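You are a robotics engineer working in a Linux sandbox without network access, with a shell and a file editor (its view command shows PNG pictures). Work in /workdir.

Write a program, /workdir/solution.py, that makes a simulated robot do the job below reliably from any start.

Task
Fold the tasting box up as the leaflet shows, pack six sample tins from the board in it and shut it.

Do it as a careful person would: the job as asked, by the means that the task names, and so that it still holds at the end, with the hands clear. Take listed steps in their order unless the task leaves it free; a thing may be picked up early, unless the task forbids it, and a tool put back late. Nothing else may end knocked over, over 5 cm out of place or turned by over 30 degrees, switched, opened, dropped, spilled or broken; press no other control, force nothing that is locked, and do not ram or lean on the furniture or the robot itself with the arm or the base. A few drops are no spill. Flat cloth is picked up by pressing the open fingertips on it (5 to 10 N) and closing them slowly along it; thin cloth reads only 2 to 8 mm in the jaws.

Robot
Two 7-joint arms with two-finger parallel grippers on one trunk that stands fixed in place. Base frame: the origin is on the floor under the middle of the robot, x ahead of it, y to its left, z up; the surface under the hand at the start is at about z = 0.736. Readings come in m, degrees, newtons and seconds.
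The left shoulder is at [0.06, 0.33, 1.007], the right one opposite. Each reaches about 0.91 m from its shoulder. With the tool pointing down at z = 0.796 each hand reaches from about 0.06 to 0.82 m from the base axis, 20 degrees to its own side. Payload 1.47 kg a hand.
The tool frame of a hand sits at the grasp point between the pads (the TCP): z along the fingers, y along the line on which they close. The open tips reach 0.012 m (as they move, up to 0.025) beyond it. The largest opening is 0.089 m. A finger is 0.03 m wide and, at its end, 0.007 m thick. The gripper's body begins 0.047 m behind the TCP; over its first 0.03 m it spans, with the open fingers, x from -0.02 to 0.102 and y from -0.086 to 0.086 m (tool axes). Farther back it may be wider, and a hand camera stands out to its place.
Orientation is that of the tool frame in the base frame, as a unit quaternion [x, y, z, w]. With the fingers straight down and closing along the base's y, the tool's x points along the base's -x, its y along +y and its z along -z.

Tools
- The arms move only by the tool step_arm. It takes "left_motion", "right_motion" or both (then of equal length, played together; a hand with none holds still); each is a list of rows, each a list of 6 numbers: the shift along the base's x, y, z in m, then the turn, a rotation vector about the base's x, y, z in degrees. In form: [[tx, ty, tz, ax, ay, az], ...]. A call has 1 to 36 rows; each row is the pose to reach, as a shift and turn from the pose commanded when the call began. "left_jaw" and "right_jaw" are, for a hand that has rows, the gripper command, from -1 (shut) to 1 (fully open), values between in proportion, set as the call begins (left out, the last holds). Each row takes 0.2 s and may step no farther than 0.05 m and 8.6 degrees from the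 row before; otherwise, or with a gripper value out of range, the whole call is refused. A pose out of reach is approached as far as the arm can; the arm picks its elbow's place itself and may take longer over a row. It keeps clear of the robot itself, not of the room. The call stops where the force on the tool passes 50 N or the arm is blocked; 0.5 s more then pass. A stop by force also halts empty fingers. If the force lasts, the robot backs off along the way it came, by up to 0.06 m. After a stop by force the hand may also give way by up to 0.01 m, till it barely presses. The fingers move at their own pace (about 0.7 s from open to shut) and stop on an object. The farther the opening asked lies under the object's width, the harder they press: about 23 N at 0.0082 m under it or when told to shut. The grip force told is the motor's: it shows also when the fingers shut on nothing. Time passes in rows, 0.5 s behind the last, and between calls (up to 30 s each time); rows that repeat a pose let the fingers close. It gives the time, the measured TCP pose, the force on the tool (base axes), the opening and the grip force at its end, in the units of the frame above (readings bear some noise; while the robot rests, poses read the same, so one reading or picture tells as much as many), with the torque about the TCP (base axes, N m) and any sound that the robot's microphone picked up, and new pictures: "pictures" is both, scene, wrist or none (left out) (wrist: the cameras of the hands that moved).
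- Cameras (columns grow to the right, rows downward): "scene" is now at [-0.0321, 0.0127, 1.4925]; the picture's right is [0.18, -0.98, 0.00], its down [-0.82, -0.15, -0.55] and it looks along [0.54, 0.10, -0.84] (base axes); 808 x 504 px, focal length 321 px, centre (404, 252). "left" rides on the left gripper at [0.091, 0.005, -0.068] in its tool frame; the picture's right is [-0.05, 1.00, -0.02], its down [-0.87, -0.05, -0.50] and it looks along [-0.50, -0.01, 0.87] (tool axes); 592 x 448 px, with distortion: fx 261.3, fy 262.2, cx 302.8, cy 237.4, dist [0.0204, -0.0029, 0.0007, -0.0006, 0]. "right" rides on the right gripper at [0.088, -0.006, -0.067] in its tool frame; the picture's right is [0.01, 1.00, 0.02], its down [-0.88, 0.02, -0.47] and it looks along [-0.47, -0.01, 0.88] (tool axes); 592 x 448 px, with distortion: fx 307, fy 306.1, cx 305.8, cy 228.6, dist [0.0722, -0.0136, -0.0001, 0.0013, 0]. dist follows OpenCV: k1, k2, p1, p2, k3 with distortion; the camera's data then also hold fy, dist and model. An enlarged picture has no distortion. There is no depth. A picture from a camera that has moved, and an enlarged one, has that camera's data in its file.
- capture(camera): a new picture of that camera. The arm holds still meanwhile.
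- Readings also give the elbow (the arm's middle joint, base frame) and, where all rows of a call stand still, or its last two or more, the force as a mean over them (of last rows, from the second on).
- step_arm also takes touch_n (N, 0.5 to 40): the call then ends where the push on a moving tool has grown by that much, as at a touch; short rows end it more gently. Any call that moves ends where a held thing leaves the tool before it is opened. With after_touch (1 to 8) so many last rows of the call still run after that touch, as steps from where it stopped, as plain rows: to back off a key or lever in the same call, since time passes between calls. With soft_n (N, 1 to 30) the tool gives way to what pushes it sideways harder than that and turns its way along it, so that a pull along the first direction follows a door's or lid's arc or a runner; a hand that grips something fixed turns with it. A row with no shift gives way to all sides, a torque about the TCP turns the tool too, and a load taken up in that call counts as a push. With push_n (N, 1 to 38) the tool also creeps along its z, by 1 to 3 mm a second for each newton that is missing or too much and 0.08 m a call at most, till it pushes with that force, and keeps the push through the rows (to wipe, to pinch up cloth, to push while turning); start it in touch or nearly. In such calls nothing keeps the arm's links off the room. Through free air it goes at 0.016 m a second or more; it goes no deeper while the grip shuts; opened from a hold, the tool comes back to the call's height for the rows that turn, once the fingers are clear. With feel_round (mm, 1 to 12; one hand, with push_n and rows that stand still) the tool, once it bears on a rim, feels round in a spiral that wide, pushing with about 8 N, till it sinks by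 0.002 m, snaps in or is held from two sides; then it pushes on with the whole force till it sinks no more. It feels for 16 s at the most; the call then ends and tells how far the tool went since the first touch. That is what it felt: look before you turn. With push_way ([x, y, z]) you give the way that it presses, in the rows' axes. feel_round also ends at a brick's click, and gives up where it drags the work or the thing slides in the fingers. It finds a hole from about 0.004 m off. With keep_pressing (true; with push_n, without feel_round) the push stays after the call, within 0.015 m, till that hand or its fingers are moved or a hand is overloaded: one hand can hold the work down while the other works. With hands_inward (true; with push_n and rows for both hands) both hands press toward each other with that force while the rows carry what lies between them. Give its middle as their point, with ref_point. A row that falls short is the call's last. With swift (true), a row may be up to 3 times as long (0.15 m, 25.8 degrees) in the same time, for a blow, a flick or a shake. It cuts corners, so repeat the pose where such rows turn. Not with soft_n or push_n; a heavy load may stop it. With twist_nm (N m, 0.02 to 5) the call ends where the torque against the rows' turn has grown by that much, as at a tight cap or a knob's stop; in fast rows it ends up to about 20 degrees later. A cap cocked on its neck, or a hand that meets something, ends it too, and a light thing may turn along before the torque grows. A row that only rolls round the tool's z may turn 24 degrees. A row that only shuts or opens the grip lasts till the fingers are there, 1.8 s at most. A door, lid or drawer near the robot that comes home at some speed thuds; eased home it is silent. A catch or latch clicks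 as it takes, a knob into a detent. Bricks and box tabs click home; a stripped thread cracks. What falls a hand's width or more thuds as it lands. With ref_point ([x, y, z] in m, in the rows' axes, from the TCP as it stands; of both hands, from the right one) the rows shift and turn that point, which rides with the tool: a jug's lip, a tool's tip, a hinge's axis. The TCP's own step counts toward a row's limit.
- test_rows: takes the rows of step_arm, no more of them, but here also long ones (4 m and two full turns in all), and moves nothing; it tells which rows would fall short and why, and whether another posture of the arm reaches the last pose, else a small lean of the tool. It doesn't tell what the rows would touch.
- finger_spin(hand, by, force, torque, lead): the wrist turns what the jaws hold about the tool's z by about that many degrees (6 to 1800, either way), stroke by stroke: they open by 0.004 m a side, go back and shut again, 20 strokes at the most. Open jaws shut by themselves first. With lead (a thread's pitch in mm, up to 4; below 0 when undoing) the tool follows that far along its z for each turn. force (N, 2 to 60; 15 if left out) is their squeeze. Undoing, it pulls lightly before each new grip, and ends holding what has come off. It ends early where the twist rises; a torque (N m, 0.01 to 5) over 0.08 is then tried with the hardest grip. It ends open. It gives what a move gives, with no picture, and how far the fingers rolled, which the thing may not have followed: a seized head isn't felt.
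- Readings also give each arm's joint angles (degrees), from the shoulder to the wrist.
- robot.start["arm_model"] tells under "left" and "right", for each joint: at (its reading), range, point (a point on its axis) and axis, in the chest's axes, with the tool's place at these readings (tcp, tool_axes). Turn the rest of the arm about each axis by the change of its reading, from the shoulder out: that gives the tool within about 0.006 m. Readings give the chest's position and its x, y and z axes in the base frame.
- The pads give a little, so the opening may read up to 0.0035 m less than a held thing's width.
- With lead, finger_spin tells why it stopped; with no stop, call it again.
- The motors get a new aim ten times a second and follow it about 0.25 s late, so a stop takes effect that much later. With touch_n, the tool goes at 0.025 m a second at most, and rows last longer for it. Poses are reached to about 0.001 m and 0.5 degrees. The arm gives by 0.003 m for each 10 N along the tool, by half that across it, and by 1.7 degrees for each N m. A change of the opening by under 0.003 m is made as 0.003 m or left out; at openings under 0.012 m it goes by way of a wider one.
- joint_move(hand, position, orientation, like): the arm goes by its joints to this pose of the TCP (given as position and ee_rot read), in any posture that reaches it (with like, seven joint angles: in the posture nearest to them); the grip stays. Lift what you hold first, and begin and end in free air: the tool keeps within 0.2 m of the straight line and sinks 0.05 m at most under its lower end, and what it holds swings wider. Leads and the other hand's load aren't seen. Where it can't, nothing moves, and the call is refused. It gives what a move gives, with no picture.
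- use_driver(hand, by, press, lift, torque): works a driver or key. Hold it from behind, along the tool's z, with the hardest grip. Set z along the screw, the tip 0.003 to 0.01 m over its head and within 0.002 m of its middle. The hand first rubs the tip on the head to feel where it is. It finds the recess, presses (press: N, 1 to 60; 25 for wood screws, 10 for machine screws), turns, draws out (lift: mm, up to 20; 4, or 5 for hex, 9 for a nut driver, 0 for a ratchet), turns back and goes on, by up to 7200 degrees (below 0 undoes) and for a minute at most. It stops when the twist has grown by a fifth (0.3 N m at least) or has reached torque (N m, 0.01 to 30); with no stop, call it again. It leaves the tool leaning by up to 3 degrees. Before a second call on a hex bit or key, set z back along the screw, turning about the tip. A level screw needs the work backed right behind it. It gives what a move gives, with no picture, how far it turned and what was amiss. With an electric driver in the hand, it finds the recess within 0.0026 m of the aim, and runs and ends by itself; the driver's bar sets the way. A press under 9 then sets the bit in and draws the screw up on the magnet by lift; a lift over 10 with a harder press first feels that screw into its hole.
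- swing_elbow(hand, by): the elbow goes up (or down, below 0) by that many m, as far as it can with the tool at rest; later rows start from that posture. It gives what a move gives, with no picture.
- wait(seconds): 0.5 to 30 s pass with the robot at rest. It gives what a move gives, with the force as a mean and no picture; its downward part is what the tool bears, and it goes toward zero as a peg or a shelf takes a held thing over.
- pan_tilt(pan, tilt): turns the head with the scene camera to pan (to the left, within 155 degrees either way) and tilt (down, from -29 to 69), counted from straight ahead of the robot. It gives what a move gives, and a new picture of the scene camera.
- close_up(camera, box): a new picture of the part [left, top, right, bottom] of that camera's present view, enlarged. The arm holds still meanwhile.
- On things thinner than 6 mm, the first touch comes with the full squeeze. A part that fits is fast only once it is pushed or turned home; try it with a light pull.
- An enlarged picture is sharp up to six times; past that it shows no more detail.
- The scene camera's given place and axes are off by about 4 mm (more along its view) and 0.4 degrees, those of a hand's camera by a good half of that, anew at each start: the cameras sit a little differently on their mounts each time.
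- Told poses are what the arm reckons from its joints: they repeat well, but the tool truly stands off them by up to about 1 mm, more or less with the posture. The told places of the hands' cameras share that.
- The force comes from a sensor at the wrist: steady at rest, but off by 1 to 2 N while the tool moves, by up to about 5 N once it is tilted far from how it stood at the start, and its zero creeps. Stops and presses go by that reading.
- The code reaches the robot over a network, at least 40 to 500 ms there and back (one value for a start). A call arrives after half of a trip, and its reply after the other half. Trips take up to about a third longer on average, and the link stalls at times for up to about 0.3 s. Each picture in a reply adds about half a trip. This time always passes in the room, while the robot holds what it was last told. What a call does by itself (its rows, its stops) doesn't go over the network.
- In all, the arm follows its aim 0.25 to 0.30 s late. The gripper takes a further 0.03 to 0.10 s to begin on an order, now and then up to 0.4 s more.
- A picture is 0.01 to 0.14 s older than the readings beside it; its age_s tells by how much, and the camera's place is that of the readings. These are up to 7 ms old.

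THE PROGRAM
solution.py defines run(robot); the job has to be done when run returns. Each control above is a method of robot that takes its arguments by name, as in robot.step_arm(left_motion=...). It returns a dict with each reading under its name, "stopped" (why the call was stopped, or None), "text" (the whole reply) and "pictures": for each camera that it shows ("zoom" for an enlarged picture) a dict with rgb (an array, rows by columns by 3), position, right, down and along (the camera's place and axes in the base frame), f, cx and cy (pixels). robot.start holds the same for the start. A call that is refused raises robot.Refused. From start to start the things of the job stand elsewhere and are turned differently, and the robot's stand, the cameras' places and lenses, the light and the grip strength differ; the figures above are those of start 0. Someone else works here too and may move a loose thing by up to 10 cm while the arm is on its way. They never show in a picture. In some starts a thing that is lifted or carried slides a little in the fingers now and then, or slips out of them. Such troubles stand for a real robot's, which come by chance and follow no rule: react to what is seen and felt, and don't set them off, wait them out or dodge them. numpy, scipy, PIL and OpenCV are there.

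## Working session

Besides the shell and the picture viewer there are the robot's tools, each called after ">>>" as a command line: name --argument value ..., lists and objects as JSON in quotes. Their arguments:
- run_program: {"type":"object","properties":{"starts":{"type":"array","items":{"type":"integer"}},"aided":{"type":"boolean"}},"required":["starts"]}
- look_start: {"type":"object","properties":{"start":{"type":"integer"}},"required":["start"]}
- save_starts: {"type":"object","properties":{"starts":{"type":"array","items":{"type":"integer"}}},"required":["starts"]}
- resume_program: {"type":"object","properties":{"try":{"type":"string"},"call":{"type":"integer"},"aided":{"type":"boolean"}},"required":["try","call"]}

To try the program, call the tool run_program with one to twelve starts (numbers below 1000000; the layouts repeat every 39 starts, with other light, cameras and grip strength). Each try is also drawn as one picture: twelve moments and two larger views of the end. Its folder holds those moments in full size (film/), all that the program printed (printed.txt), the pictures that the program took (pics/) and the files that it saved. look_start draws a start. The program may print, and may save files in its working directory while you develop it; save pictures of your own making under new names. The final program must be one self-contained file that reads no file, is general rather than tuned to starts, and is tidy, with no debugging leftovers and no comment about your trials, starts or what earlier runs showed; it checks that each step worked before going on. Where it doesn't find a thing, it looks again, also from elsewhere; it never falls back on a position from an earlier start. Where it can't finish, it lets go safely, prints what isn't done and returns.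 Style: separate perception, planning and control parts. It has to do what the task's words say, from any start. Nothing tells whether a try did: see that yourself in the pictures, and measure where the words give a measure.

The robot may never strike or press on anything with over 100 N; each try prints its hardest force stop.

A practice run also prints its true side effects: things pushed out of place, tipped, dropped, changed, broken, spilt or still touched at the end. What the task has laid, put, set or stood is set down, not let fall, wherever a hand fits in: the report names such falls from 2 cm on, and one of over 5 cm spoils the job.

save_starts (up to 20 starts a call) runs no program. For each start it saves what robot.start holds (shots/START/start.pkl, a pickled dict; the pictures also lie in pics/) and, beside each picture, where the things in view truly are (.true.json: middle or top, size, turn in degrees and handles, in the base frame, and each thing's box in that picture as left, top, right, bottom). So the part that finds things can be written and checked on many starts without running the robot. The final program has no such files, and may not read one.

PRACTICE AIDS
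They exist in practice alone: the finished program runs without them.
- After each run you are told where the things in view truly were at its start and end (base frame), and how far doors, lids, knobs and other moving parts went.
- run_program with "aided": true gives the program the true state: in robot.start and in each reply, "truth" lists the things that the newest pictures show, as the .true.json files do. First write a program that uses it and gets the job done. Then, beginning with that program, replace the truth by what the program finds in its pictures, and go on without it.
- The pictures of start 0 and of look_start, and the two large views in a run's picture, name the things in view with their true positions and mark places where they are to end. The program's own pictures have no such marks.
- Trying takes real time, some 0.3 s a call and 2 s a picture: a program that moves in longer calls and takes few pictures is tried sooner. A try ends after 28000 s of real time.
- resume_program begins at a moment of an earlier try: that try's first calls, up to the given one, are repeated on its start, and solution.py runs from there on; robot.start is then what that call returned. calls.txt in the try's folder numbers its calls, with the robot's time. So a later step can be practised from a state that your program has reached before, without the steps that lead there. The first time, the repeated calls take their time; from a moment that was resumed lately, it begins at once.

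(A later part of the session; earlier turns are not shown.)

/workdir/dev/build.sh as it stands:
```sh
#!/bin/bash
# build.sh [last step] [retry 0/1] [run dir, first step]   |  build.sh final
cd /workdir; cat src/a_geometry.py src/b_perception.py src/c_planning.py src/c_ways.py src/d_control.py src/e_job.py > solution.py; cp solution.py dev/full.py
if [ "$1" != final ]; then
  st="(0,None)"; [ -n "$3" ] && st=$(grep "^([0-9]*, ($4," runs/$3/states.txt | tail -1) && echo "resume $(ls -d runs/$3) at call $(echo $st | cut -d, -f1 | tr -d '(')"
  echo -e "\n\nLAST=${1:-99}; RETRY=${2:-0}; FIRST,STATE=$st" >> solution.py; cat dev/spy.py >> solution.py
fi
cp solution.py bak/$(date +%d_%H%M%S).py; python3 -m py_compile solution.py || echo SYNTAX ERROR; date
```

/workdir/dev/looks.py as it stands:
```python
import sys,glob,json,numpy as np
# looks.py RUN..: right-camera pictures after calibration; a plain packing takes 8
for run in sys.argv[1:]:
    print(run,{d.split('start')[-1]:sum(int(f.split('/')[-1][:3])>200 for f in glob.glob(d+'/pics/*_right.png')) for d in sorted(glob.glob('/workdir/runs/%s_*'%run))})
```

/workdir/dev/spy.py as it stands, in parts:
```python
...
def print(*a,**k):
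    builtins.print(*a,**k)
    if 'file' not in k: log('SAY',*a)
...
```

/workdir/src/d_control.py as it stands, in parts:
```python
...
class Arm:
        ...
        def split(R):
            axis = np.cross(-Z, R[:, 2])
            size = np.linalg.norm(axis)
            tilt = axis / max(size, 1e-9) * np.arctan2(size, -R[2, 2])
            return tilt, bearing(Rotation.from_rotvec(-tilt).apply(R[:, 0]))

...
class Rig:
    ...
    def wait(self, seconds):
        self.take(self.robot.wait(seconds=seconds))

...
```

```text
truly, at the start (base frame, m): tasting box middle [0.473, 0.099, 0.736], turned -62.0 degrees; sample tin middle [0.435, -0.302, 0.755], turned 166.0 degrees; tasting box inside top [0.475, 0.1, 0.738], turned -62.0 degrees; sample tin middle [0.544, -0.258, 0.755], turned 176.0 degrees; sample tin middle [0.45, -0.206, 0.755], turned -122.0 degrees; sample tin middle [0.497, -0.195, 0.755], turned 42.0 degrees; sample tin middle [0.567, -0.199, 0.755], turned -144.0 degrees; sample tin middle [0.62, -0.25, 0.755], turned 50.0 degrees; burr spring middle [0.507, -0.537, 0.74], turned -41.0 degrees; tasting box front wall middle [0.391, 0.056, 0.736], turned to -0.0 degrees (shut 90.0, open 0.0); tasting box wall top middle [0.367, 0.043, 0.736], turned to -0.0 degrees (shut 90.0, open 0.0); tasting box inner wall middle [0.343, 0.03, 0.736], turned to -0.0 degrees (shut 90.0, open 0.0); tasting box left front ear middle [0.338, 0.152, 0.736], turned to -0.0 degrees (shut 90.0, open 0.0); tasting box left side middle [0.422, 0.197, 0.736], turned to 0.0 degrees (shut 90.0, open 0.0); board middle [0.524, -0.235, 0.739], turned -77.0 degrees; tasting box right front ear middle [0.441, -0.043, 0.736], turned to -0.0 degrees (shut 90.0, open 0.0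)
truly, at the end (base frame, m): tasting box middle [0.487, 0.138, 0.736], turned -15.0 degrees; sample tin middle [0.544, 0.155, 0.748], turned 125.0 degrees; tasting box inside top [0.487, 0.14, 0.738], turned -15.0 degrees; sample tin middle [0.444, 0.181, 0.748], turned -17.0 degrees; sample tin middle [0.496, 0.167, 0.748], turned 39.0 degrees; sample tin middle [0.53, 0.101, 0.748], turned -132.0 degrees; sample tin middle [0.432, 0.128, 0.748], turned 166.0 degrees; sample tin middle [0.481, 0.115, 0.748], turned 156.0 degrees; napkin middle [0.511, 0.57, 0.754], its own corners [[0.511, 0.568, 0.735], [0.551, 0.486, 0.75], [0.578, 0.547, 0.735], [0.433, 0.685, 0.765]], 25% lying open; board middle [0.524, -0.235, 0.739], turned -77.0 degrees; burr spring middle [0.507, -0.537, 0.74], turned -41.0 degrees; ring burr middle [0.556, -0.638, 0.744], turned -61.0 degrees; tasting box back wall middle [0.506, 0.206, 0.76], turned to 87.3 degrees (shut 90.0, open 0.0); tasting box left back ear middle [0.447, 0.218, 0.76], turned to 89.4 degrees (shut 90.0, open 0.0); copper hopper middle [0.725, -0.66, 0.752], turned -114.0 degrees; cone burr middle [0.641, -0.689, 0.75], turned -102.0 degrees
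truly, parts that move: tasting box front wall turns from 90 (shut) to 0 (open) degrees: -0 at the start, -0 to 90.6 on the way, 89.4 at the end; tasting box wall top turns from 90 (shut) to 0 (open) degrees: -0 at the start, -0.1 to 96.8 on the way, 91.9 at the end; tasting box inner wall turns from 90 (shut) to 0 (open) degrees: -0 at the start, -0 to 108.7 on the way, 87.2 at the end; tasting box left front ear turns from 90 (shut) to 0 (open) degrees: -0 at the start, -75.1 to 92.8 on the way, 89.6 at the end; tasting box left side turns from 90 (shut) to 0 (open) degrees: 0 at the start, 0 to 159.9 on the way, 89.8 at the end; tasting box right front ear turns from 90 (shut) to 0 (open) degrees: -0 at the start, -74.2 to 94.7 on the way, 89.6 at the end; tasting box left lid wing turns from 90 (shut) to 0 (open) degrees: 0 at the start, 0 to 159.1 on the way, 91.4 at the end; tasting box left back ear turns from 90 (shut) to 0 (open) degrees: 0 at the start, -75 to 90 on the way, 89.4 at the end
The box is folded, packed and shut.

start 199: the program ran to its end; ended at 741 s after 427 calls; force stops 0; side effects: none; picture: runs/097_start199/film.png
truly, at the start (base frame, m): tasting box middle [0.473, 0.15, 0.75], turned 50.0 degrees; sample tin middle [0.518, -0.18, 0.768], turned 18.0 degrees; tasting box inside top [0.471, 0.151, 0.752], turned 50.0 degrees; sample tin middle [0.43, -0.165, 0.768], turned -145.0 degrees; sample tin middle [0.504, -0.074, 0.768], turned -15.0 degrees; sample tin middle [0.409, -0.105, 0.768], turned -137.0 degrees; sample tin middle [0.356, -0.183, 0.768], turned 79.0 degrees; sample tin middle [0.345, -0.097, 0.768], turned -23.0 degrees; tasting box back wall middle [0.401, 0.209, 0.75], turned to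 -0.0 degrees (shut 90.0, open 0.0); tasting box left side middle [0.402, 0.065, 0.75], turned to 0.0 degrees (shut 90.0, open 0.0); tasting box left back ear middle [0.331, 0.124, 0.75], turned to 0.0 degrees (shut 90.0, open 0.0); tasting box front wall middle [0.544, 0.09, 0.75], turned to -0.0 degrees (shut 90.0, open 0.0); tasting box right side middle [0.543, 0.235, 0.75], turned to 0.0 degrees (shut 90.0, open 0.0); tasting box left front ear middle [0.475, 0.004, 0.75], turned to -0.0 degrees (shut 90.0, open 0.0); tasting box wall top middle [0.565, 0.072, 0.75], turned to -0.0 degrees (shut 90.0, open 0.0); tasting box right back ear middle [0.472, 0.294, 0.75], turned to 0.0 degrees (shut 90.0, open 0.0)
truly, at the end (base frame, m): tasting box middle [0.472, 0.125, 0.75], turned -4.0 degrees; sample tin middle [0.524, 0.152, 0.761], turned -14.0 degrees; tasting box inside top [0.472, 0.127, 0.752], turned -4.0 degrees; sample tin middle [0.423, 0.158, 0.761], turned -32.0 degrees; sample tin middle [0.473, 0.155, 0.761], turned -136.0 degrees; sample tin middle [0.519, 0.099, 0.761], turned -144.0 degrees; sample tin middle [0.419, 0.106, 0.761], turned 16.0 degrees; sample tin middle [0.469, 0.102, 0.761], turned 81.0 degrees; burr spring middle [0.505, -0.426, 0.755], turned -33.0 degrees; ring burr middle [0.507, -0.51, 0.758], turned -116.0 degrees; cone burr middle [0.654, -0.541, 0.762], turned -78.0 degrees; copper hopper middle [0.768, -0.476, 0.767], turned -126.0 degrees; napkin middle [0.336, 0.672, 0.768], its own corners [[0.336, 0.67, 0.749], [0.389, 0.596, 0.764], [0.405, 0.66, 0.749], [0.241, 0.772, 0.779]], 25% lying open; board middle [0.432, -0.145, 0.753], turned -81.0 degrees; tasting box back wall middle [0.477, 0.196, 0.774], turned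 to 87.3 degrees (shut 90.0, open 0.0); tasting box right back ear middle [0.536, 0.187, 0.774], turned to 89.4 degrees (shut 90.0, open 0.0)
truly, parts that move: tasting box back wall turns from 90 (shut) to 0 (open) degrees: -0 at the start, -0.1 to 90.5 on the way, 87.3 at the end; tasting box left side turns from 90 (shut) to 0 (open) degrees: 0 at the start, 0 to 159.3 on the way, 89.9 at the end; tasting box left back ear turns from 90 (shut) to 0 (open) degrees: 0 at the start, -73.2 to 90 on the way, 89.4 at the end; tasting box front wall turns from 90 (shut) to 0 (open) degrees: -0 at the start, -0 to 90.6 on the way, 89.4 at the end; tasting box right side turns from 90 (shut) to 0 (open) degrees: 0 at the start, 0 to 160 on the way, 89.4 at the end; tasting box left front ear turns from 90 (shut) to 0 (open) degrees: -0 at the start, -73.3 to 93.6 on the way, 89.6 at the end; tasting box wall top turns from 90 (shut) to 0 (open) degrees: -0 at the start, -0.1 to 98.3 on the way, 91.2 at the end; tasting box right back ear turns from 90 (shut) to 0 (open) degrees: 0 at the start, -75.5 to 90 on the way, 89.4 at the end
The box is folded, packed and shut.

start 200: the program ran to its end; ended at 715 s after 423 calls; force stops 0; side effects: none; picture: runs/097_start200/film.png
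truly, at the start (base frame, m): tasting box middle [0.52, 0.067, 0.738], turned -28.0 degrees; sample tin middle [0.447, -0.179, 0.758], turned -130.0 degrees; tasting box inside top [0.521, 0.069, 0.74], turned -28.0 degrees; sample tin middle [0.389, -0.219, 0.758], turned 42.0 degrees; sample tin middle [0.555, -0.154, 0.758], turned -130.0 degrees; sample tin middle [0.463, -0.24, 0.758], turned 112.0 degrees; sample tin middle [0.385, -0.274, 0.758], turned -154.0 degrees; sample tin middle [0.549, -0.269, 0.758], turned 103.0 degrees; tasting box left front ear middle [0.378, 0.036, 0.738], turned to -0.0 degrees (shut 90.0, open 0.0); tasting box left side middle [0.423, 0.12, 0.738], turned to 0.0 degrees (shut 90.0, open 0.0); board middle [0.474, -0.22, 0.742], turned -82.0 degrees; tasting box front wall middle [0.476, -0.015, 0.738], turned to -0.0 degrees (shut 90.0, open 0.0); tasting box wall top middle [0.463, -0.039, 0.738], turned to -0.0 degrees (shut 90.0, open 0.0); tasting box inner wall middle [0.45, -0.063, 0.738], turned to 0.0 degrees (shut 90.0, open 0.0); tasting box left back ear middle [0.467, 0.201, 0.738], turned to 0.0 degrees (shut 90.0, open 0.0); tasting box back wall middle [0.565, 0.149, 0.738], turned to -0.0 degrees (shut 90.0, open 0.0)
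truly, at the end (base frame, m): tasting box middle [0.49, 0.135, 0.738], turned -8.0 degrees; sample tin middle [0.546, 0.158, 0.751], turned -134.0 degrees; tasting box inside top [0.491, 0.137, 0.74], turned -8.0 degrees; sample tin middle [0.445, 0.173, 0.751], turned -94.0 degrees; sample tin middle [0.498, 0.165, 0.751], turned 59.0 degrees; sample tin middle [0.54, 0.104, 0.751], turned 109.0 degrees; sample tin middle [0.437, 0.12, 0.751], turned 100.0 degrees; napkin middle [0.481, 0.594, 0.756], its own corners [[0.481, 0.592, 0.737], [0.521, 0.51, 0.752], [0.548, 0.571, 0.737], [0.404, 0.709, 0.768]], 25% lying open; board middle [0.474, -0.22, 0.742], turned -82.0 degrees; burr spring middle [0.553, -0.582, 0.743], turned -116.0 degrees; ring burr middle [0.458, -0.601, 0.746], turned -105.0 degrees; copper hopper middle [0.702, -0.623, 0.754], turned -130.0 degrees; cone burr middle [0.574, -0.655, 0.751], turned -98.0 degrees; tasting box back wall middle [0.501, 0.205, 0.762], turned to 87.4 degrees (shut 90.0, open 0.0); tasting box left back ear middle [0.441, 0.209, 0.762], turned to 89.4 degrees (shut 90.0, open 0.0); tasting box right back ear middle [0.559, 0.192, 0.762], turned to 89.4 degrees (shut 90.0, open 0.0)
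truly, parts that move: tasting box left front ear turns from 90 (shut) to 0 (open) degrees: -0 at the start, -75 to 97.9 on the way, 89.6 at the end; tasting box left side turns from 90 (shut) to 0 (open) degrees: 0 at the start, 0 to 159.9 on the way, 89.9 at the end; tasting box front wall turns from 90 (shut) to 0 (open) degrees: -0 at the start, -0 to 91 on the way, 89.4 at the end; tasting box wall top turns from 90 (shut) to 0 (open) degrees: -0 at the start, -0.1 to 97.8 on the way, 92.9 at the end; tasting box inner wall turns from 90 (shut) to 0 (open) degrees: 0 at the start, 0 to 108.7 on the way, 86.2 at the end; tasting box left back ear turns from 90 (shut) to 0 (open) degrees: 0 at the start, -74.9 to 90 on the way, 89.4 at the end; tasting box back wall turns from 90 (shut) to 0 (open) degrees: -0 at the start, -0.1 to 90.5 on the way, 87.4 at the end; tasting box left lid wing turns from 90 (shut) to 0 (open) degrees: 0 at the start, 0 to 160.5 on the way, 90.7 at the end
the back wall stands at only 0 degrees; trying again
The box is folded, packed and shut.
```

```bash
cd /workdir && cp solution.py bak/final_097.py && cp -r src bak/src_097; python3 dev/ends.py 097; python3 dev/looks.py 097; cat dev/ends.py; ls runs/097_start200 runs/097_start200/pics | head -150
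```

```text
097_start190 The box is folded, packed and shut.
097_start191 The box is folded, packed and shut.
097_start192 a tin slipped out of the fingers; looking for it | The box is folded, packed and shut.
097_start193 a tin slipped out of the fingers; looking for it | The box is folded, packed and shut.
097_start194 The box is folded, packed and shut.
097_start195 The box is folded, packed and shut.
097_start196 The box is folded, packed and shut.
097_start197 The box is folded, packed and shut.
097_start198 The box is folded, packed and shut.
097_start199 The box is folded, packed and shut.
097_start200 the back wall stands at only 0 degrees; trying again | The box is folded, packed and shut.
097_start226 The box is folded, packed and shut.
097 {'190': 8, '191': 10, '192': 10, '193': 9, '194': 8, '195': 8, '196': 8, '197': 10, '198': 8, '199': 10, '200': 8, '226': 8}
import sys,glob,cv2,numpy as np
# ends.py RUN: last look into the box and last picture of each start
tiles=[]
for d in sorted(glob.glob('/workdir/runs/%s_*'%sys.argv[1])):
    a=cv2.imread(sorted(glob.glob(d+'/pics/*_right.png'))[-1]); b=cv2.imread(sorted(glob.glob(d+'/pics/*_zoom.png'))[-1])
    a=cv2.resize(a,(264,200),interpolation=cv2.INTER_AREA); b=cv2.resize(b[:, 140:],(265,200),interpolation=cv2.INTER_AREA)
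    t=np.hstack([a,b]); cv2.putText(t,d.split('start')[-1],(4,16),0,0.6,(0,255,255),2); tiles.append(t)
    print(d.split('/')[-1],open(d+'/printed.txt').read().strip().replace('\n',' | '))
while len(tiles)%3: tiles.append(tiles[0]*0)
cv2.imwrite('/workdir/view/a.png',np.vstack([np.hstack(tiles[k:k+3]) for k in range(0,len(tiles),3)]))
runs/097_start200:
calls.txt
film
film.png
pics
printed.txt
solution.py

runs/097_start200/pics:
000_left.json
000_left.png
000_right.json
000_right.png
000_scene.json
000_scene.png
005_scene.json
005_scene.png
006_scene.json
006_scene.png
007_zoom.json
007_zoom.png
009_zoom.json
009_zoom.png
014_zoom.json
014_zoom.png
018_scene.json
018_scene.png
019_zoom.json
019_zoom.png
021_zoom.json
021_zoom.png
026_zoom.json
026_zoom.png
030_scene.json
030_scene.png
031_zoom.json
031_zoom.png
035_zoom.json
035_zoom.png
052_scene.json
052_scene.png
053_zoom.json
053_zoom.png
054_zoom.json
054_zoom.png
057_left.json
057_left.png
061_left.json
061_left.png
066_right.json
066_right.png
069_right.json
069_right.png
072_zoom.json
072_zoom.png
078_scene.json
078_scene.png
079_zoom.json
079_zoom.png
083_zoom.json
083_zoom.png
086_zoom.json
086_zoom.png
089_zoom.json
089_zoom.png
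096_zoom.json
096_zoom.png
107_zoom.json
107_zoom.png
108_zoom.json
108_zoom.png
113_zoom.json
113_zoom.png
116_zoom.json
116_zoom.png
119_zoom.json
119_zoom.png
126_zoom.json
126_zoom.png
137_zoom.json
137_zoom.png
138_zoom.json
138_zoom.png
140_zoom.json
140_zoom.png
148_zoom.json
148_zoom.png
157_zoom.json
157_zoom.png
160_zoom.json
160_zoom.png
163_zoom.json
163_zoom.png
168_zoom.json
168_zoom.png
172_zoom.json
172_zoom.png
177_zoom.json
177_zoom.png
181_zoom.json
181_zoom.png
188_zoom.json
188_zoom.png
194_zoom.json
194_zoom.png
195_zoom.json
195_zoom.png
196_zoom.json
196_zoom.png
215_zoom.json
215_zoom.png
227_scene.json
227_scene.png
228_zoom.json
228_zoom.png
231_zoom.json
231_zoom.png
234_zoom.json
234_zoom.png
237_zoom.json
237_zoom.png
246_zoom.json
246_zoom.png
254_scene.json
254_scene.png
255_zoom.json
255_zoom.png
258_zoom.json
258_zoom.png
261_zoom.json
261_zoom.png
263_zoom.json
263_zoom.png
271_zoom.json
271_zoom.png
278_zoom.json
278_zoom.png
282_zoom.json
282_zoom.png
285_zoom.json
285_zoom.png
287_zoom.json
287_zoom.png
294_zoom.json
294_zoom.png
302_zoom.json
302_zoom.png
303_zoom.json
303_zoom.png
308_zoom.json
```

View /workdir/view/a.png

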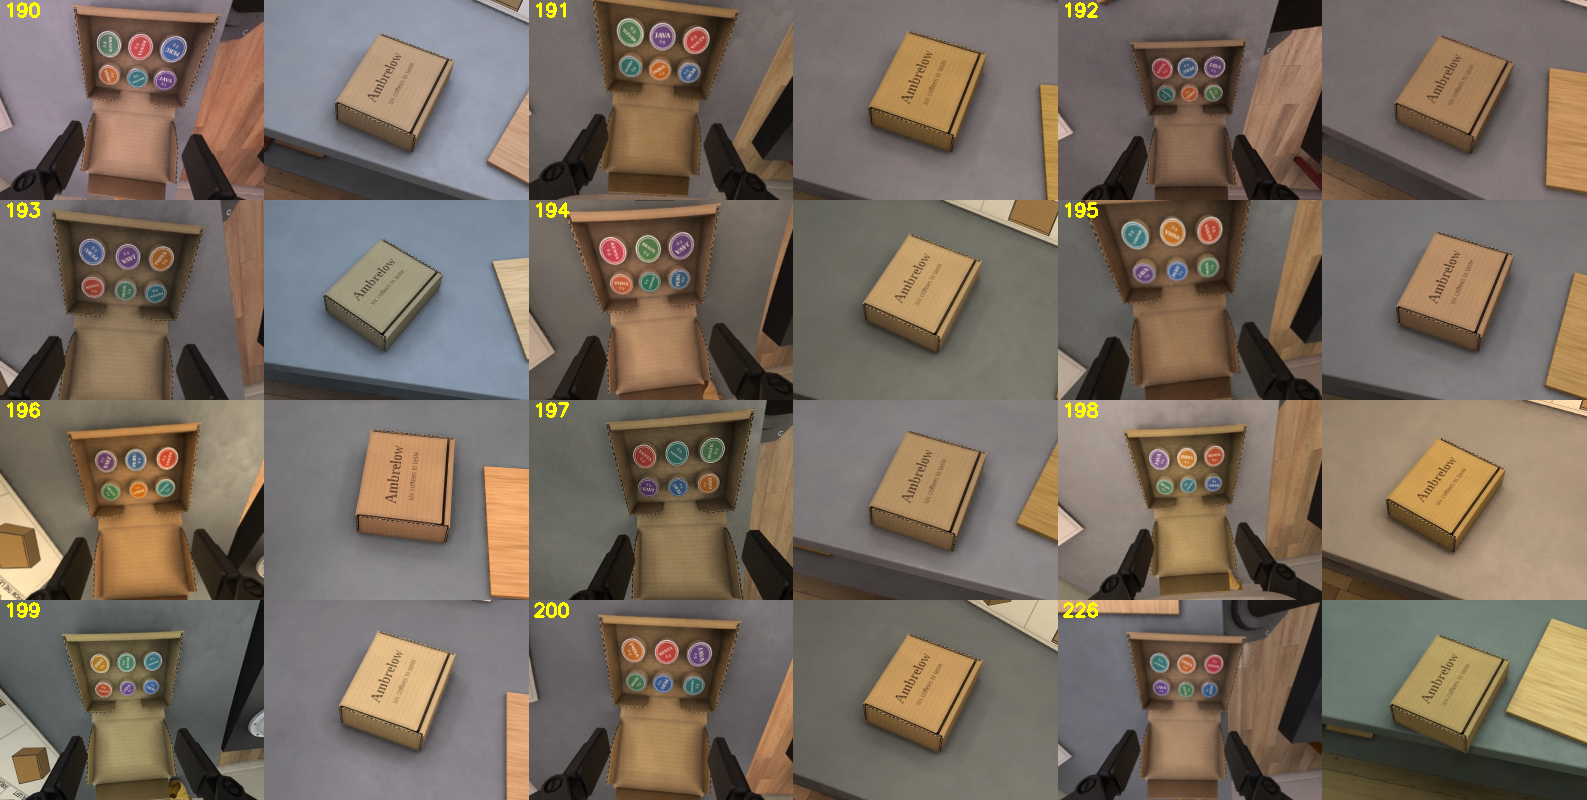

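```bash
cd /workdir && sed -n 232,265p runs/097_start200/calls.txt | cut -c1-200; python3 - <<'E'
import cv2,numpy as np
d='/workdir/runs/097_start200/pics/'
t=[cv2.resize(cv2.imread(d+n+'.png'),(640,400)) for n in ['237_zoom','246_zoom','255_zoom','258_zoom','261_zoom','263_zoom']]
cv2.imwrite('/workdir/view/a.png',np.vstack([np.hstack(t[:3]),np.hstack(t[3:])]))
E
```

```text
232 398.2 s step_arm
233 399.8 s step_arm
234 399.9 s close_up
235 404.9 s step_arm
236 411.5 s wait
237 414.9 s step_arm
238 416.4 s step_arm
239 417.8 s step_arm
240 417.9 s close_up
241 419.6 s step_arm
242 421.8 s step_arm
243 423.9 s step_arm
244 424.0 s close_up
245 428.3 s step_arm
246 429.9 s step_arm
247 430.0 s close_up
248 432.6 s step_arm
249 432.7 s close_up
250 436.3 s step_arm
251 437.3 s step_arm
252 439.6 s step_arm
253 441.7 s step_arm
254 443.7 s step_arm
255 443.8 s close_up
256 449.6 s step_arm
257 451.1 s step_arm
258 452.5 s step_arm
259 454.0 s step_arm
260 455.8 s step_arm
261 457.0 s step_arm
262 459.5 s step_arm
263 459.6 s close_up
264 459.8 s close_up
265 460.7 s step_arm
```

View /workdir/view/a.png

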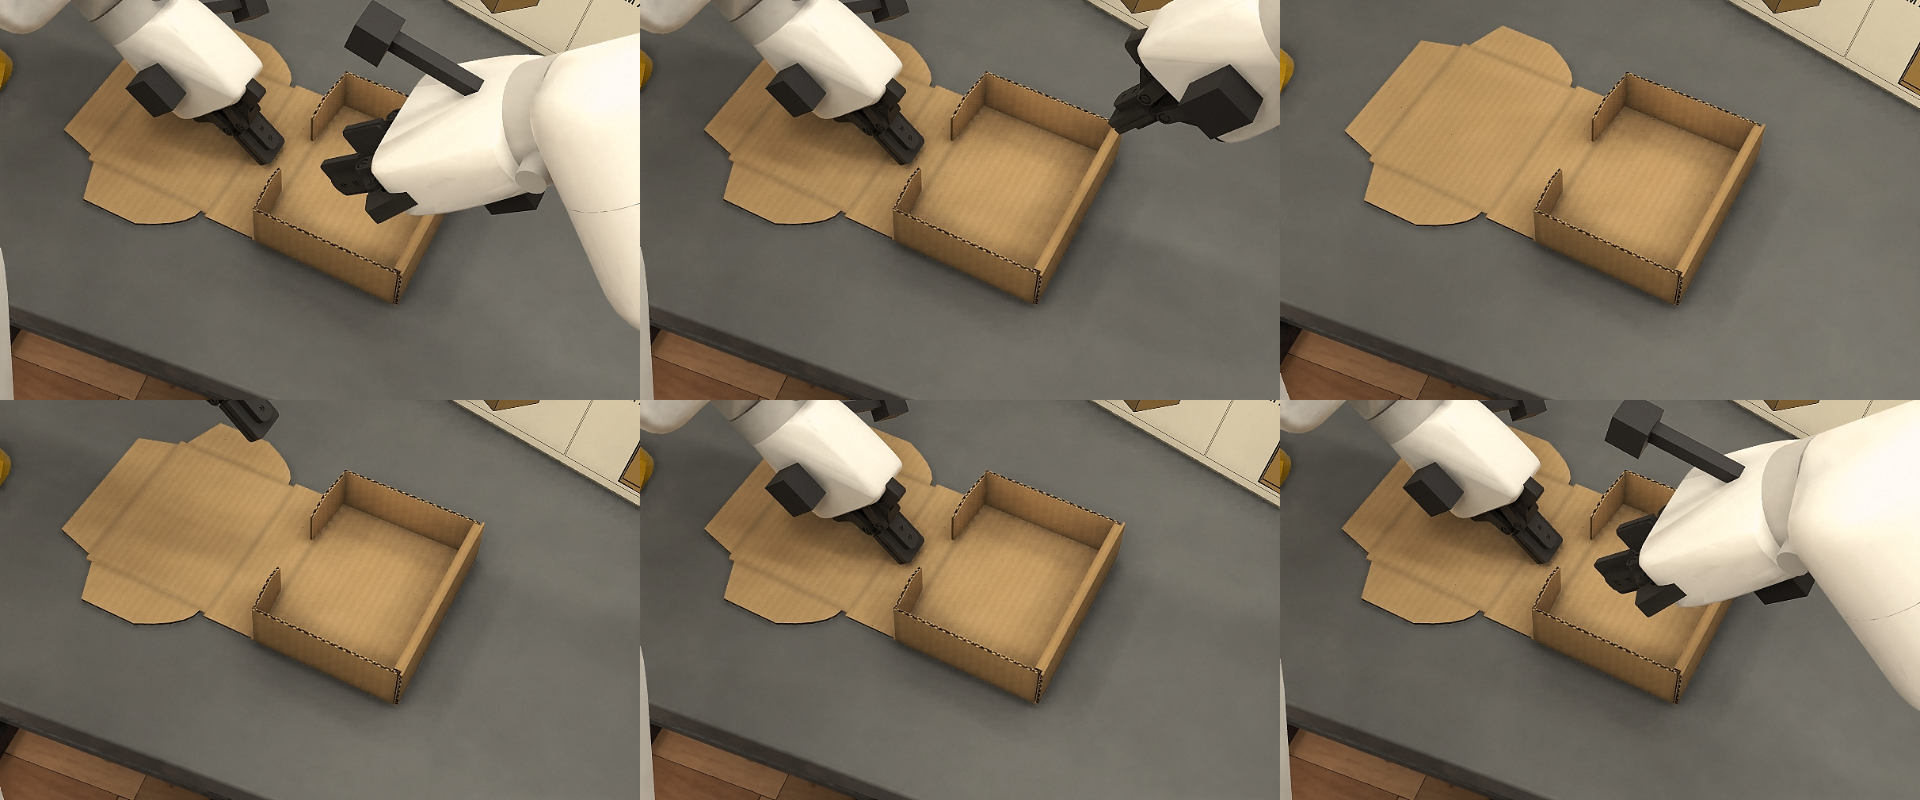

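```bash
cd /workdir && sed -n '/^class Eyes/,$p' src/b_perception.py; sed -n '/^class Box/,$p' src/a_geometry.py; grep -n "LID_STATES" -A3 src/a_geometry.py | head -20
```

```text
class Eyes:
    """Takes the pictures and finds the table, the box and the tins in them."""

    def __init__(self, robot, hiders):
        self.robot, self.hiders = robot, hiders
        self.mounts = {camera: np.zeros(6) for camera in ("scene", "left", "right")}
        self.table, self.play = None, 6

    def view(self, camera):
        picture = self.robot.capture(camera=camera)["pictures"][camera]
        return View(picture, self.mounts[camera], self.hiders() if camera == "scene" else ())

    def zoom(self, points, margin=30):
        """An enlarged picture of the part of the scene that holds the points."""
        wide = self.table.view
        size = np.array(wide.warmth.shape[::-1])
        places = wide.project(np.vstack([points + margin * way for way in (U, -U, V, -V)]))
        half = size / 2 * np.clip((np.ptp(places, axis=0) / size).max(), 1 / 6, 1)
        middle = np.clip((places.min(0) + places.max(0)) / 2, half, size - half)
        reply = self.robot.close_up(camera="scene", box=[int(a) for a in (*(middle - half), *(middle + half))])
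        return View(reply["pictures"]["zoom"], self.mounts["scene"], self.hiders())

    def outline(self, box, view=None):
        corners = np.vstack(box.slabs() + Box(box.origin, box.yaw).slabs())
        view = view or self.zoom(corners)
        ground = shadow(corners, view.camera().p, box.level)
        return Outline(view, Grid(ground.min(0) - 40, ground.max(0) + 40, 1.5), box.level, self.table)

    def survey(self, box):
        """Map the table and find the box anywhere on it. It may have sprung or rocked to another state."""
        self.table = Table(self.view("scene"), box.level)
        wide, best, found = Outline(self.table.view, TABLE, box.level, self.table), 0.45, None
        states = [folds for folds in (*FRONT_STATES.values(), *LID_STATES.values()) if folds.keys() & box.loose]
        guesses = [box, *[box.bent(folds).laid_on("floor") for folds in states]]
        if "lid" in box.loose:
            guesses.append(box.bent(LID_STATES["raised"]).laid_on("lid"))
        for guess in guesses:
            with suppress(Failure):
                rough = wide.search(guess)
                fitted, agreement = self.outline(rough).fit(rough, 12, self.play)
                if agreement > best:
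                    best, found = agreement + 0.1, fitted
            if best > 0.8:
                break
        if found is None:
            raise Failure("the box was not found")
        self.table.mark_obstacles(found)
        return found

    def track(self, box, span):
        """Where the box is now, or None if it has moved by more than the span. Behind an arm it is taken to stay."""
        try:
            found, agreement = self.outline(box).fit(box, span, self.play)
        except Failure:
            return box
        return found if agreement > 0.55 and np.linalg.norm(found.origin - box.origin) < span + self.play else None

    def best_fold(self, box, choices):
        """The box with the choice of folds that suits the picture best; among like ones, the nearest to its own."""
        outline = self.outline(box)
        return box.bent(max(choices, key=lambda folds: outline.score(box.bent(folds))
                            - 3 * max(abs(angle - box.folds[name]) for name, angle in folds.items())))

    def calibrate(self, box, views):
        """Find the cameras' errors from several views of the blank. Gives its true place and the left arm's error."""
        mounts = list(self.mounts.values())
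        cameras = [next(k for k, mount in enumerate(mounts) if mount is view.mount) for view in views]
        doubt = np.array([[30, 30, 3], [1.3, 1.3, 0.01], [1, 1, 1], [4, 4, 8], [0.4] * 3, *[[2.2, 2.2, 3.3], [0.22] * 3] * 2])

        def misses(values):
            change, arm_error, fringe, *errors = np.split(values, [3, 6, 9, 15, 21])
            return [seen.misses(box.moved(*change + arm_error * (k == 1)), errors[k]) - fringe[k] * seen.found
                    for seen, k in zip(edges, cameras)]

        found, values = box, np.concatenate([np.zeros(9), *mounts])
        for reach in (32, 16, 8, 5):
            edges = [self.outline(found, view).edges(found, reach) for view in views]
            values = robust_fit(lambda v: np.concatenate(misses(v)), values, doubt.ravel() / 3, reach / np.array([1, 2, 3, 5, 5]))
            for mount, error in zip(mounts, values[9:].reshape(3, 6)):
                mount[:] = error
            found = box.moved(*values[:3])
            self.table = Table(self.table.view, box.level)
            self.table.mark_obstacles(found)
        if min(np.mean(seen.found & (np.abs(miss) < 2.5)) for seen, miss in zip(edges, misses(values))) < 0.5:
            raise Failure("the cameras do not agree on the blank's place")
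        self.play = 2.5
        return found, values[3:6]

    def tins(self, view, low, high, box):
        """The middles of the tins that stand upright within a rectangle: in the box, on the board's wood or on the table."""
        board = box.level + BOARD_HEIGHT
        wood = view.at(view.warmth, TABLE.points, board) > self.table.grey + 0.25
        wood &= view.cover(TABLE, box.slabs(), board) == 0
        level, tins = board + TIN_HEIGHT, []
        for ring in find_rings(view, low, high, level):
            on_table, in_box, on_board = (
                np.append(shadow(np.append(ring, level), view.camera().p, ground + TIN_HEIGHT), ground + TIN_HEIGHT / 2)
                for ground in (box.level, box.level + CARD, board))
            on_wood = TABLE.at(wood, circle(on_board, 42)).mean() > 0.22
            if TABLE.at(self.table.inside, ring[None]) > 0 and abs(box.beyond_walls(in_box)) > 13:
                tins.append(in_box if box.holds(in_box) else on_board if on_wood else on_table)
        return tins

    def glints(self, view, low, high, box):
        """Bright spots within a rectangle, each with its strength. The bare metal of a fallen tin makes one."""
        grid, level = Grid(low, high, 2), box.level + 28
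        places, white = np.insert(grid.points, 2, level, -1), view.at(view.white, grid.points, level)
        seen = np.isfinite(white) & (view.cover(grid, view.hiders, level) == 0)
        free = seen & (TABLE.at(self.table.inside, places) > 5) & (box.local(places)[..., 0] < 90)
        if not free.any():
            return []
        white = ndimage.gaussian_filter(np.where(seen, white - np.percentile(white[free], 70), 0), 1.5)
        around = ndimage.percentile_filter(white, 75, footprint=np.pad(np.zeros((29, 29)), 1, constant_values=1))
        shine = (white - np.maximum(around, 0)) * free
        peaks = (shine > 0.12) & (shine == ndimage.maximum_filter(shine, 15))
        return list(zip(shine[peaks], places[peaks]))


class Box(Frame):
    """Where the box is, how far each panel is folded against its parent, which ones can still swing, and which it lies on."""

    def __init__(self, origin, yaw, folds=None, loose=(), base="floor"):
        super().__init__(origin, yaw)
        self.folds, self.loose, self.base = folds or dict.fromkeys(PANELS, 0.0), sorted(loose), base

    def at(self, origin, yaw):
        return Box(origin, yaw, self.folds, self.loose, self.base)

    def moved(self, x, y, yaw):
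        return self.at(self.origin + (x, y, 0), self.yaw + yaw)

    def bent(self, folds):
        return Box(self.origin, self.yaw, {**self.folds, **folds}, {*self.loose, *folds}, self.base)

    def squared(self, names):
        return Box(self.origin, self.yaw, {**self.folds, **dict.fromkeys(names, 90.0)}, set(self.loose) - set(names), self.base)

    def laid_on(self, base):
        return Box(self.origin, self.yaw, self.folds, self.loose, base)

    @property
    def level(self):
        return self.origin[2]

    @property
    def has_tray(self):
        return self.folds["inner wall"] > 80

    def beyond_walls(self, points):
        """How far points lie outside the line of the walls, seen from above; negative inside the box."""
        return (np.abs(self.local(points)[..., :2]) - (66, 86.5)).max(-1)

    def holds(self, point):
        return self.beyond_walls(point) < 0

    def has_room_at(self, point):
        """Whether a tin that stands there is inside and clear of the lid's flaps."""
        u, v, _ = self.local(point)
        return -33 < u < 46 and abs(v) < 59

    def panel_poses(self):
        """For each panel, the motion that takes it from the flat blank to its place in the room."""
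        poses = {None: Pose(np.zeros(3), np.eye(3))}
        for name, panel in PANELS.items():
            parent, crease = poses[panel.parent], panel.outline[0]
            R = parent.R @ rotation(panel.axis * self.folds[name])
            poses[name] = Pose(parent.p + (parent.R - R) @ crease, R)
        base = poses[self.base]
        R = self.R @ base.R.T
        return [Pose(self.origin + R @ (poses[name].p - base.p), R @ poses[name].R) for name in PANELS]

    def slabs(self):
        """The corners of each panel, on both of its faces."""
        return [p + np.vstack([panel.outline - Z * CARD / 2, panel.outline + Z * CARD / 2]) @ R.T
                for panel, (p, R) in zip(PANELS.values(), self.panel_poses())]


173:LID_STATES = {state: dict(zip(("back wall", "lid"), angles)) for state, angles in {
174-    "flat": (0, 0), "lifted": (24, 0), "raised": (43, 0), "sprung": (50, 40), "ajar": (85, 70), "shut": (88, 92)}.items()}
175-
176-
```

```bash
cd /workdir && python3 - <<'E'
import cv2,numpy as np,glob
rows=[]
for s in (191,197,199):
    fs=sorted(glob.glob(f'/workdir/runs/097_start{s}/pics/*_right.png'))[-10:]
    print(s,[f.split('/')[-1][:3] for f in fs])
    t=[cv2.resize(cv2.imread(f),(296,224),interpolation=cv2.INTER_AREA) for f in fs]
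    rows+= [np.hstack(t[:5]),np.hstack(t[5:])]
cv2.imwrite('/workdir/view/b.png',np.vstack(rows))
E
```

```text
191 ['325', '331', '343', '356', '369', '377', '382', '395', '407', '421']
197 ['369', '375', '387', '394', '400', '412', '425', '437', '450', '463']
199 ['348', '353', '366', '378', '391', '403', '412', '417', '429', '443']
```

View /workdir/view/b.png

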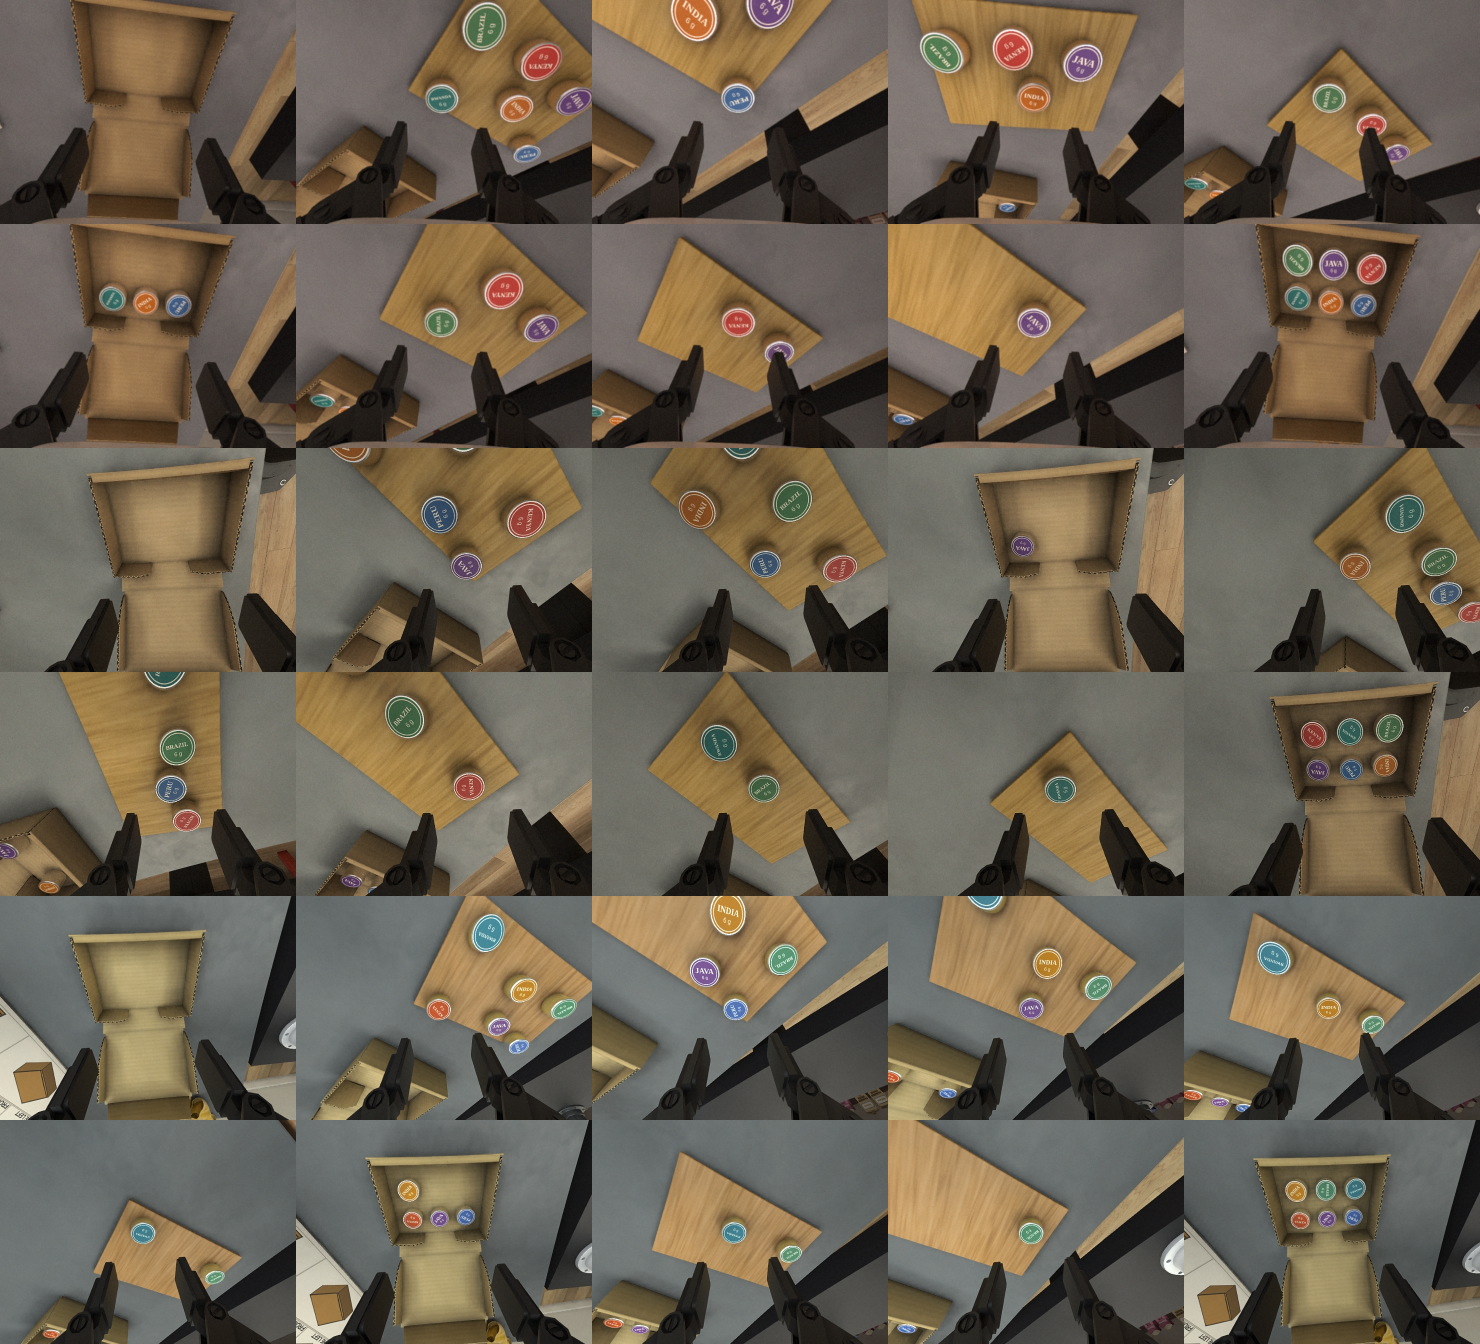

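```bash
cd /workdir && cat dev/spy.py | head -70; for s in 191 197 199; do echo == $s; grep -n capture runs/097_start$s/calls.txt | tail -10 | tr '\n' ';'; echo; done
```

```text
# ---------------- dev only
import pickle,time,traceback
np.set_printoptions(suppress=True,precision=1,linewidth=170)
SHORT={'left side':'Ls','right side':'Rs','left front ear':'Lfe','right front ear':'Rfe','left back ear':'Lbe','right back ear':'Rbe','front wall':'fw','wall top':'top','inner wall':'in','back wall':'bw','lid':'lid','left lid wing':'Lw','right lid wing':'Rw','lid flap':'tuck'}
def fmt(a): return '['+' '.join('%.1f'%x for x in a)+']'
class Spy:
    def __init__(s,robot):
        s._r=robot; s.truth={}; s.shown={}; s.clock=0; s.Refused=robot.Refused; s.n=FIRST; s.job=None; s.f=open('log.txt','w')
        s.start=robot.start
        if 'left_position' not in s.start: s.start=robot.wait(seconds=0.5); s.n+=1
        s._take(s.start); globals()['SPY']=s
    def _take(s,r):
        s.clock=r.get('clock',s.clock)
        for t in r.get('truth') or []: s.truth[t['name'].replace('tasting box ','')]=t
        if r.get('pictures'): s.tins=[t for t in r.get('truth') or [] if t['name']=='sample tin']
        return r
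    def __getattr__(s,name):
        f=getattr(s._r,name)
        def g(**k):
            r=s._take(f(**k)); s.n+=1
            if name=='joint_move': log('JOINT MOVE',k['hand'],r[k['hand']+'_joint angles'])
            if name in('step_arm','wait'):
                extra=[l for l in r['text'].split('\n') if not l.startswith(('left_','right_','clock','chest','head','left joints','right joints','stops so far'))]
                out=[]
                for n in('left','right'):
                    if n+'_motion' in k or (name=='wait' and s.job.holding) or np.linalg.norm(r[n+'_ft_force'])>36.5 or np.abs(np.subtract(r[n+'_position'],s.shown.get(n,r[n+'_position']))).max()>0.0015:
                        s.shown[n]=r[n+'_position']
                        b=s.job.box; R=Rotation.from_quat(r[n+'_ee_rot']).as_matrix(); gap=r[n+'_finger_gap']*1000
                        out.append('%s%s F%s g%.0f'%(n[0].upper(),fmt(b.local(np.array(r[n+'_position'])*1000+R[:,2]*tip_reach(gap))),fmt(np.array(r[n+'_ft_force'])@b.R),gap))
                log(' ',*out,('> '+' | '.join(extra)[:200]) if extra else '')
            return r
        return g
def log(*a):
    ch=''
    for n,t in SPY.truth.items():
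        if 'now' in t and abs(t['now']-SPY.shown.get(n,0))>0.7: SPY.shown[n]=t['now']; ch+=' %s=%.0f'%(SHORT.get(n,n),t['now'])
    print('%d %.0fs'%(SPY.n,SPY.clock),*a,ch,file=SPY.f,flush=True)
def err(b):
    t=SPY.truth.get('tasting box')
    return '' if not t or b is None else 'err'+fmt([*(b.slabs()[0].mean(0)-np.array(t['centre'])*1000),wrap(b.yaw-t['yaw']-90)])+(' %s %.0f/%.0f'%(b.base,b.folds['back wall'],b.folds['lid']) if 'lid' in b.loose else '')
def spy_on(cls,name,after):
    f=getattr(cls,name)
    def g(s,*a,**k):
        r=f(s,*a,**k); after(s,r,*a); return r
    setattr(cls,name,g)
FITS=[]
def note_fit(s,r,box,*a):
    log('  fit',fmt([*r[0].origin[:2],r[0].yaw]),'q%.2f'%r[1],err(r[0]))
    FITS.append(dict(n=SPY.n,box=(box.origin,box.yaw,box.folds,box.loose),mount=s.view.mount.copy(),hiders=s.view.hiders,pos=s.view.picture['position'],cx=s.view.picture['cx']))
    pickle.dump(FITS,open('fits.pkl','wb'))
spy_on(Outline,'fit',note_fit)
spy_on(Eyes,'best_fold',lambda s,r,box,c:log('  angle',{n:r.folds[n] for n in list(c)[0]}))
spy_on(Eyes,'calibrate',lambda s,r,*a:log('  calib',err(r[0]),fmt(r[1]),*[fmt(m*[1,1,1,10,10,10]) for m in s.mounts.values()]))
spy_on(Eyes,'tins',lambda s,r,*a:log('  tins',*[fmt(a[-1].local(t)) for t in r]))
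import builtins
def print(*a,**k):
    builtins.print(*a,**k)
    if 'file' not in k: log('SAY',*a)
def run(robot):
    spy=Spy(robot); job=spy.job=Job(spy)
    steps=[s for p in job.steps().values() for s in p]; first=0
    if STATE:
        first,o,yaw,folds,loose,mounts,hold,ERR,base=(*STATE,'floor')[:9]; job.box=Box(o,yaw,{**job.box.folds,**folds},loose,base); job.gaze=job.GAZES[0]
        for m,v in zip(job.eyes.mounts.values(),mounts): m[:]=v
        if hold: job.note_hold(getattr(job,hold[0]),*hold[1:]); job.anchor=job.anchor-np.array(ERR)*(hold[0]=='left')
        job.eyes.table=Table(job.eyes.view('scene'),job.box.level); job.eyes.play=2.5; job.left.correct(np.array(ERR))
    if 'tweak' in globals(): tweak(job)
    try:
== 191
284:284 554.0 s capture;289:289 562.8 s capture;301:301 582.3 s capture;313:313 601.7 s capture;325:325 621.1 s capture;333:333 632.9 s capture;338:338 639.9 s capture;350:350 658.8 s capture;362:362 677.5 s capture;375:375 697.5 s capture;
== 197
325:325 659.2 s capture;330:330 668.9 s capture;342:342 689.5 s capture;349:349 700.7 s capture;354:354 710.0 s capture;366:366 733.3 s capture;378:378 755.4 s capture;390:390 776.4 s capture;402:402 797.0 s capture;415:415 819.4 s capture;
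== 199
307:307 549.9 s capture;312:312 556.9 s capture;324:324 574.2 s capture;336:336 592.2 s capture;348:348 611.1 s capture;360:360 629.4 s capture;368:368 640.4 s capture;373:373 647.0 s capture;385:385 664.9 s capture;398:398 682.8 s capture;
```

```bash
cd /workdir && sed -n 313,333p runs/097_start191/calls.txt | tr '\n' ';'; echo; sed -n 330,349p runs/097_start197/calls.txt | tr '\n' ';'; echo;  sed -n 348,368p runs/097_start199/calls.txt | tr '\n' ';'; echo; python3 dev/looks.py 091; python3 dev/looks.py 092; python3 dev/looks.py 096; python3 dev/looks.py 085; python3 dev/looks.py 086; grep -n "touch" runs/096_start*/log.txt | cut -c1-260 | awk -F: '{print}' | head -60
```

```text
313 601.7 s capture;314 603.8 s step_arm;315 605.7 s step_arm;316 607.7 s step_arm;317 608.9 s step_arm;318 611.8 s step_arm;319 612.1 s close_up;320 613.8 s step_arm;321 616.0 s step_arm;322 617.3 s step_arm;323 618.7 s step_arm;324 620.8 s step_arm;325 621.1 s capture;326 623.0 s step_arm;327 624.9 s step_arm;328 626.6 s step_arm;329 628.0 s step_arm;330 629.3 s step_arm;331 631.4 s step_arm;332 632.6 s wait;333 632.9 s capture;
330 668.9 s capture;331 671.8 s step_arm;332 673.7 s step_arm;333 675.8 s step_arm;334 677.1 s step_arm;335 679.6 s step_arm;336 680.0 s close_up;337 682.0 s step_arm;338 684.5 s step_arm;339 685.9 s step_arm;340 687.4 s step_arm;341 689.1 s step_arm;342 689.5 s capture;343 691.6 s step_arm;344 693.5 s step_arm;345 694.7 s step_arm;346 696.0 s step_arm;347 699.0 s step_arm;348 700.3 s wait;349 700.7 s capture;
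348 611.1 s capture;349 613.7 s step_arm;350 615.5 s step_arm;351 617.3 s step_arm;352 618.5 s step_arm;353 621.2 s step_arm;354 621.4 s close_up;355 622.9 s step_arm;356 625.0 s step_arm;357 626.2 s step_arm;358 627.5 s step_arm;359 629.2 s step_arm;360 629.4 s capture;361 631.2 s step_arm;362 633.0 s step_arm;363 634.3 s step_arm;364 635.6 s step_arm;365 636.8 s step_arm;366 638.9 s step_arm;367 640.1 s wait;368 640.4 s capture;
091 {'129': 8, '139': 8, '140': 8, '141': 8, '142': 8, '144': 8, '145': 8, '146': 8, '147': 8, '149': 8, '151': 8}
092 {'152': 8, '153': 10, '154': 8, '155': 8, '156': 10, '157': 8, '158': 8, '159': 10, '160': 8, '161': 10, '162': 8, '163': 8}
096 {'174': 8, '177': 10, '178': 8, '182': 8, '187': 16, '189': 8}
085 {'117': 8, '118': 8, '119': 10, '120': 8, '121': 8, '122': 8, '123': 10, '124': 8, '125': 8, '143': 8, '148': 8, '150': 8}
086 {'126': 8, '129': 10, '130': 10, '132': 10, '133': 8, '134': 8, '135': 8, '136': 8, '137': 10, '139': 0}
```

```bash
cd /workdir && cat > solution.py <<'E'
def run(robot):
    print("\n".join(l for l in robot.start["text"].splitlines() if not l.startswith(("left", "chest", "head"))), robot.start["stopped"])
    r = robot.wait(seconds=0.5)
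    print("\n".join(l for l in r["text"].splitlines() if l.startswith(("right_f", "right_g", "right_p"))))
    robot.capture(camera="right")
E
```

```text
(no output)
```

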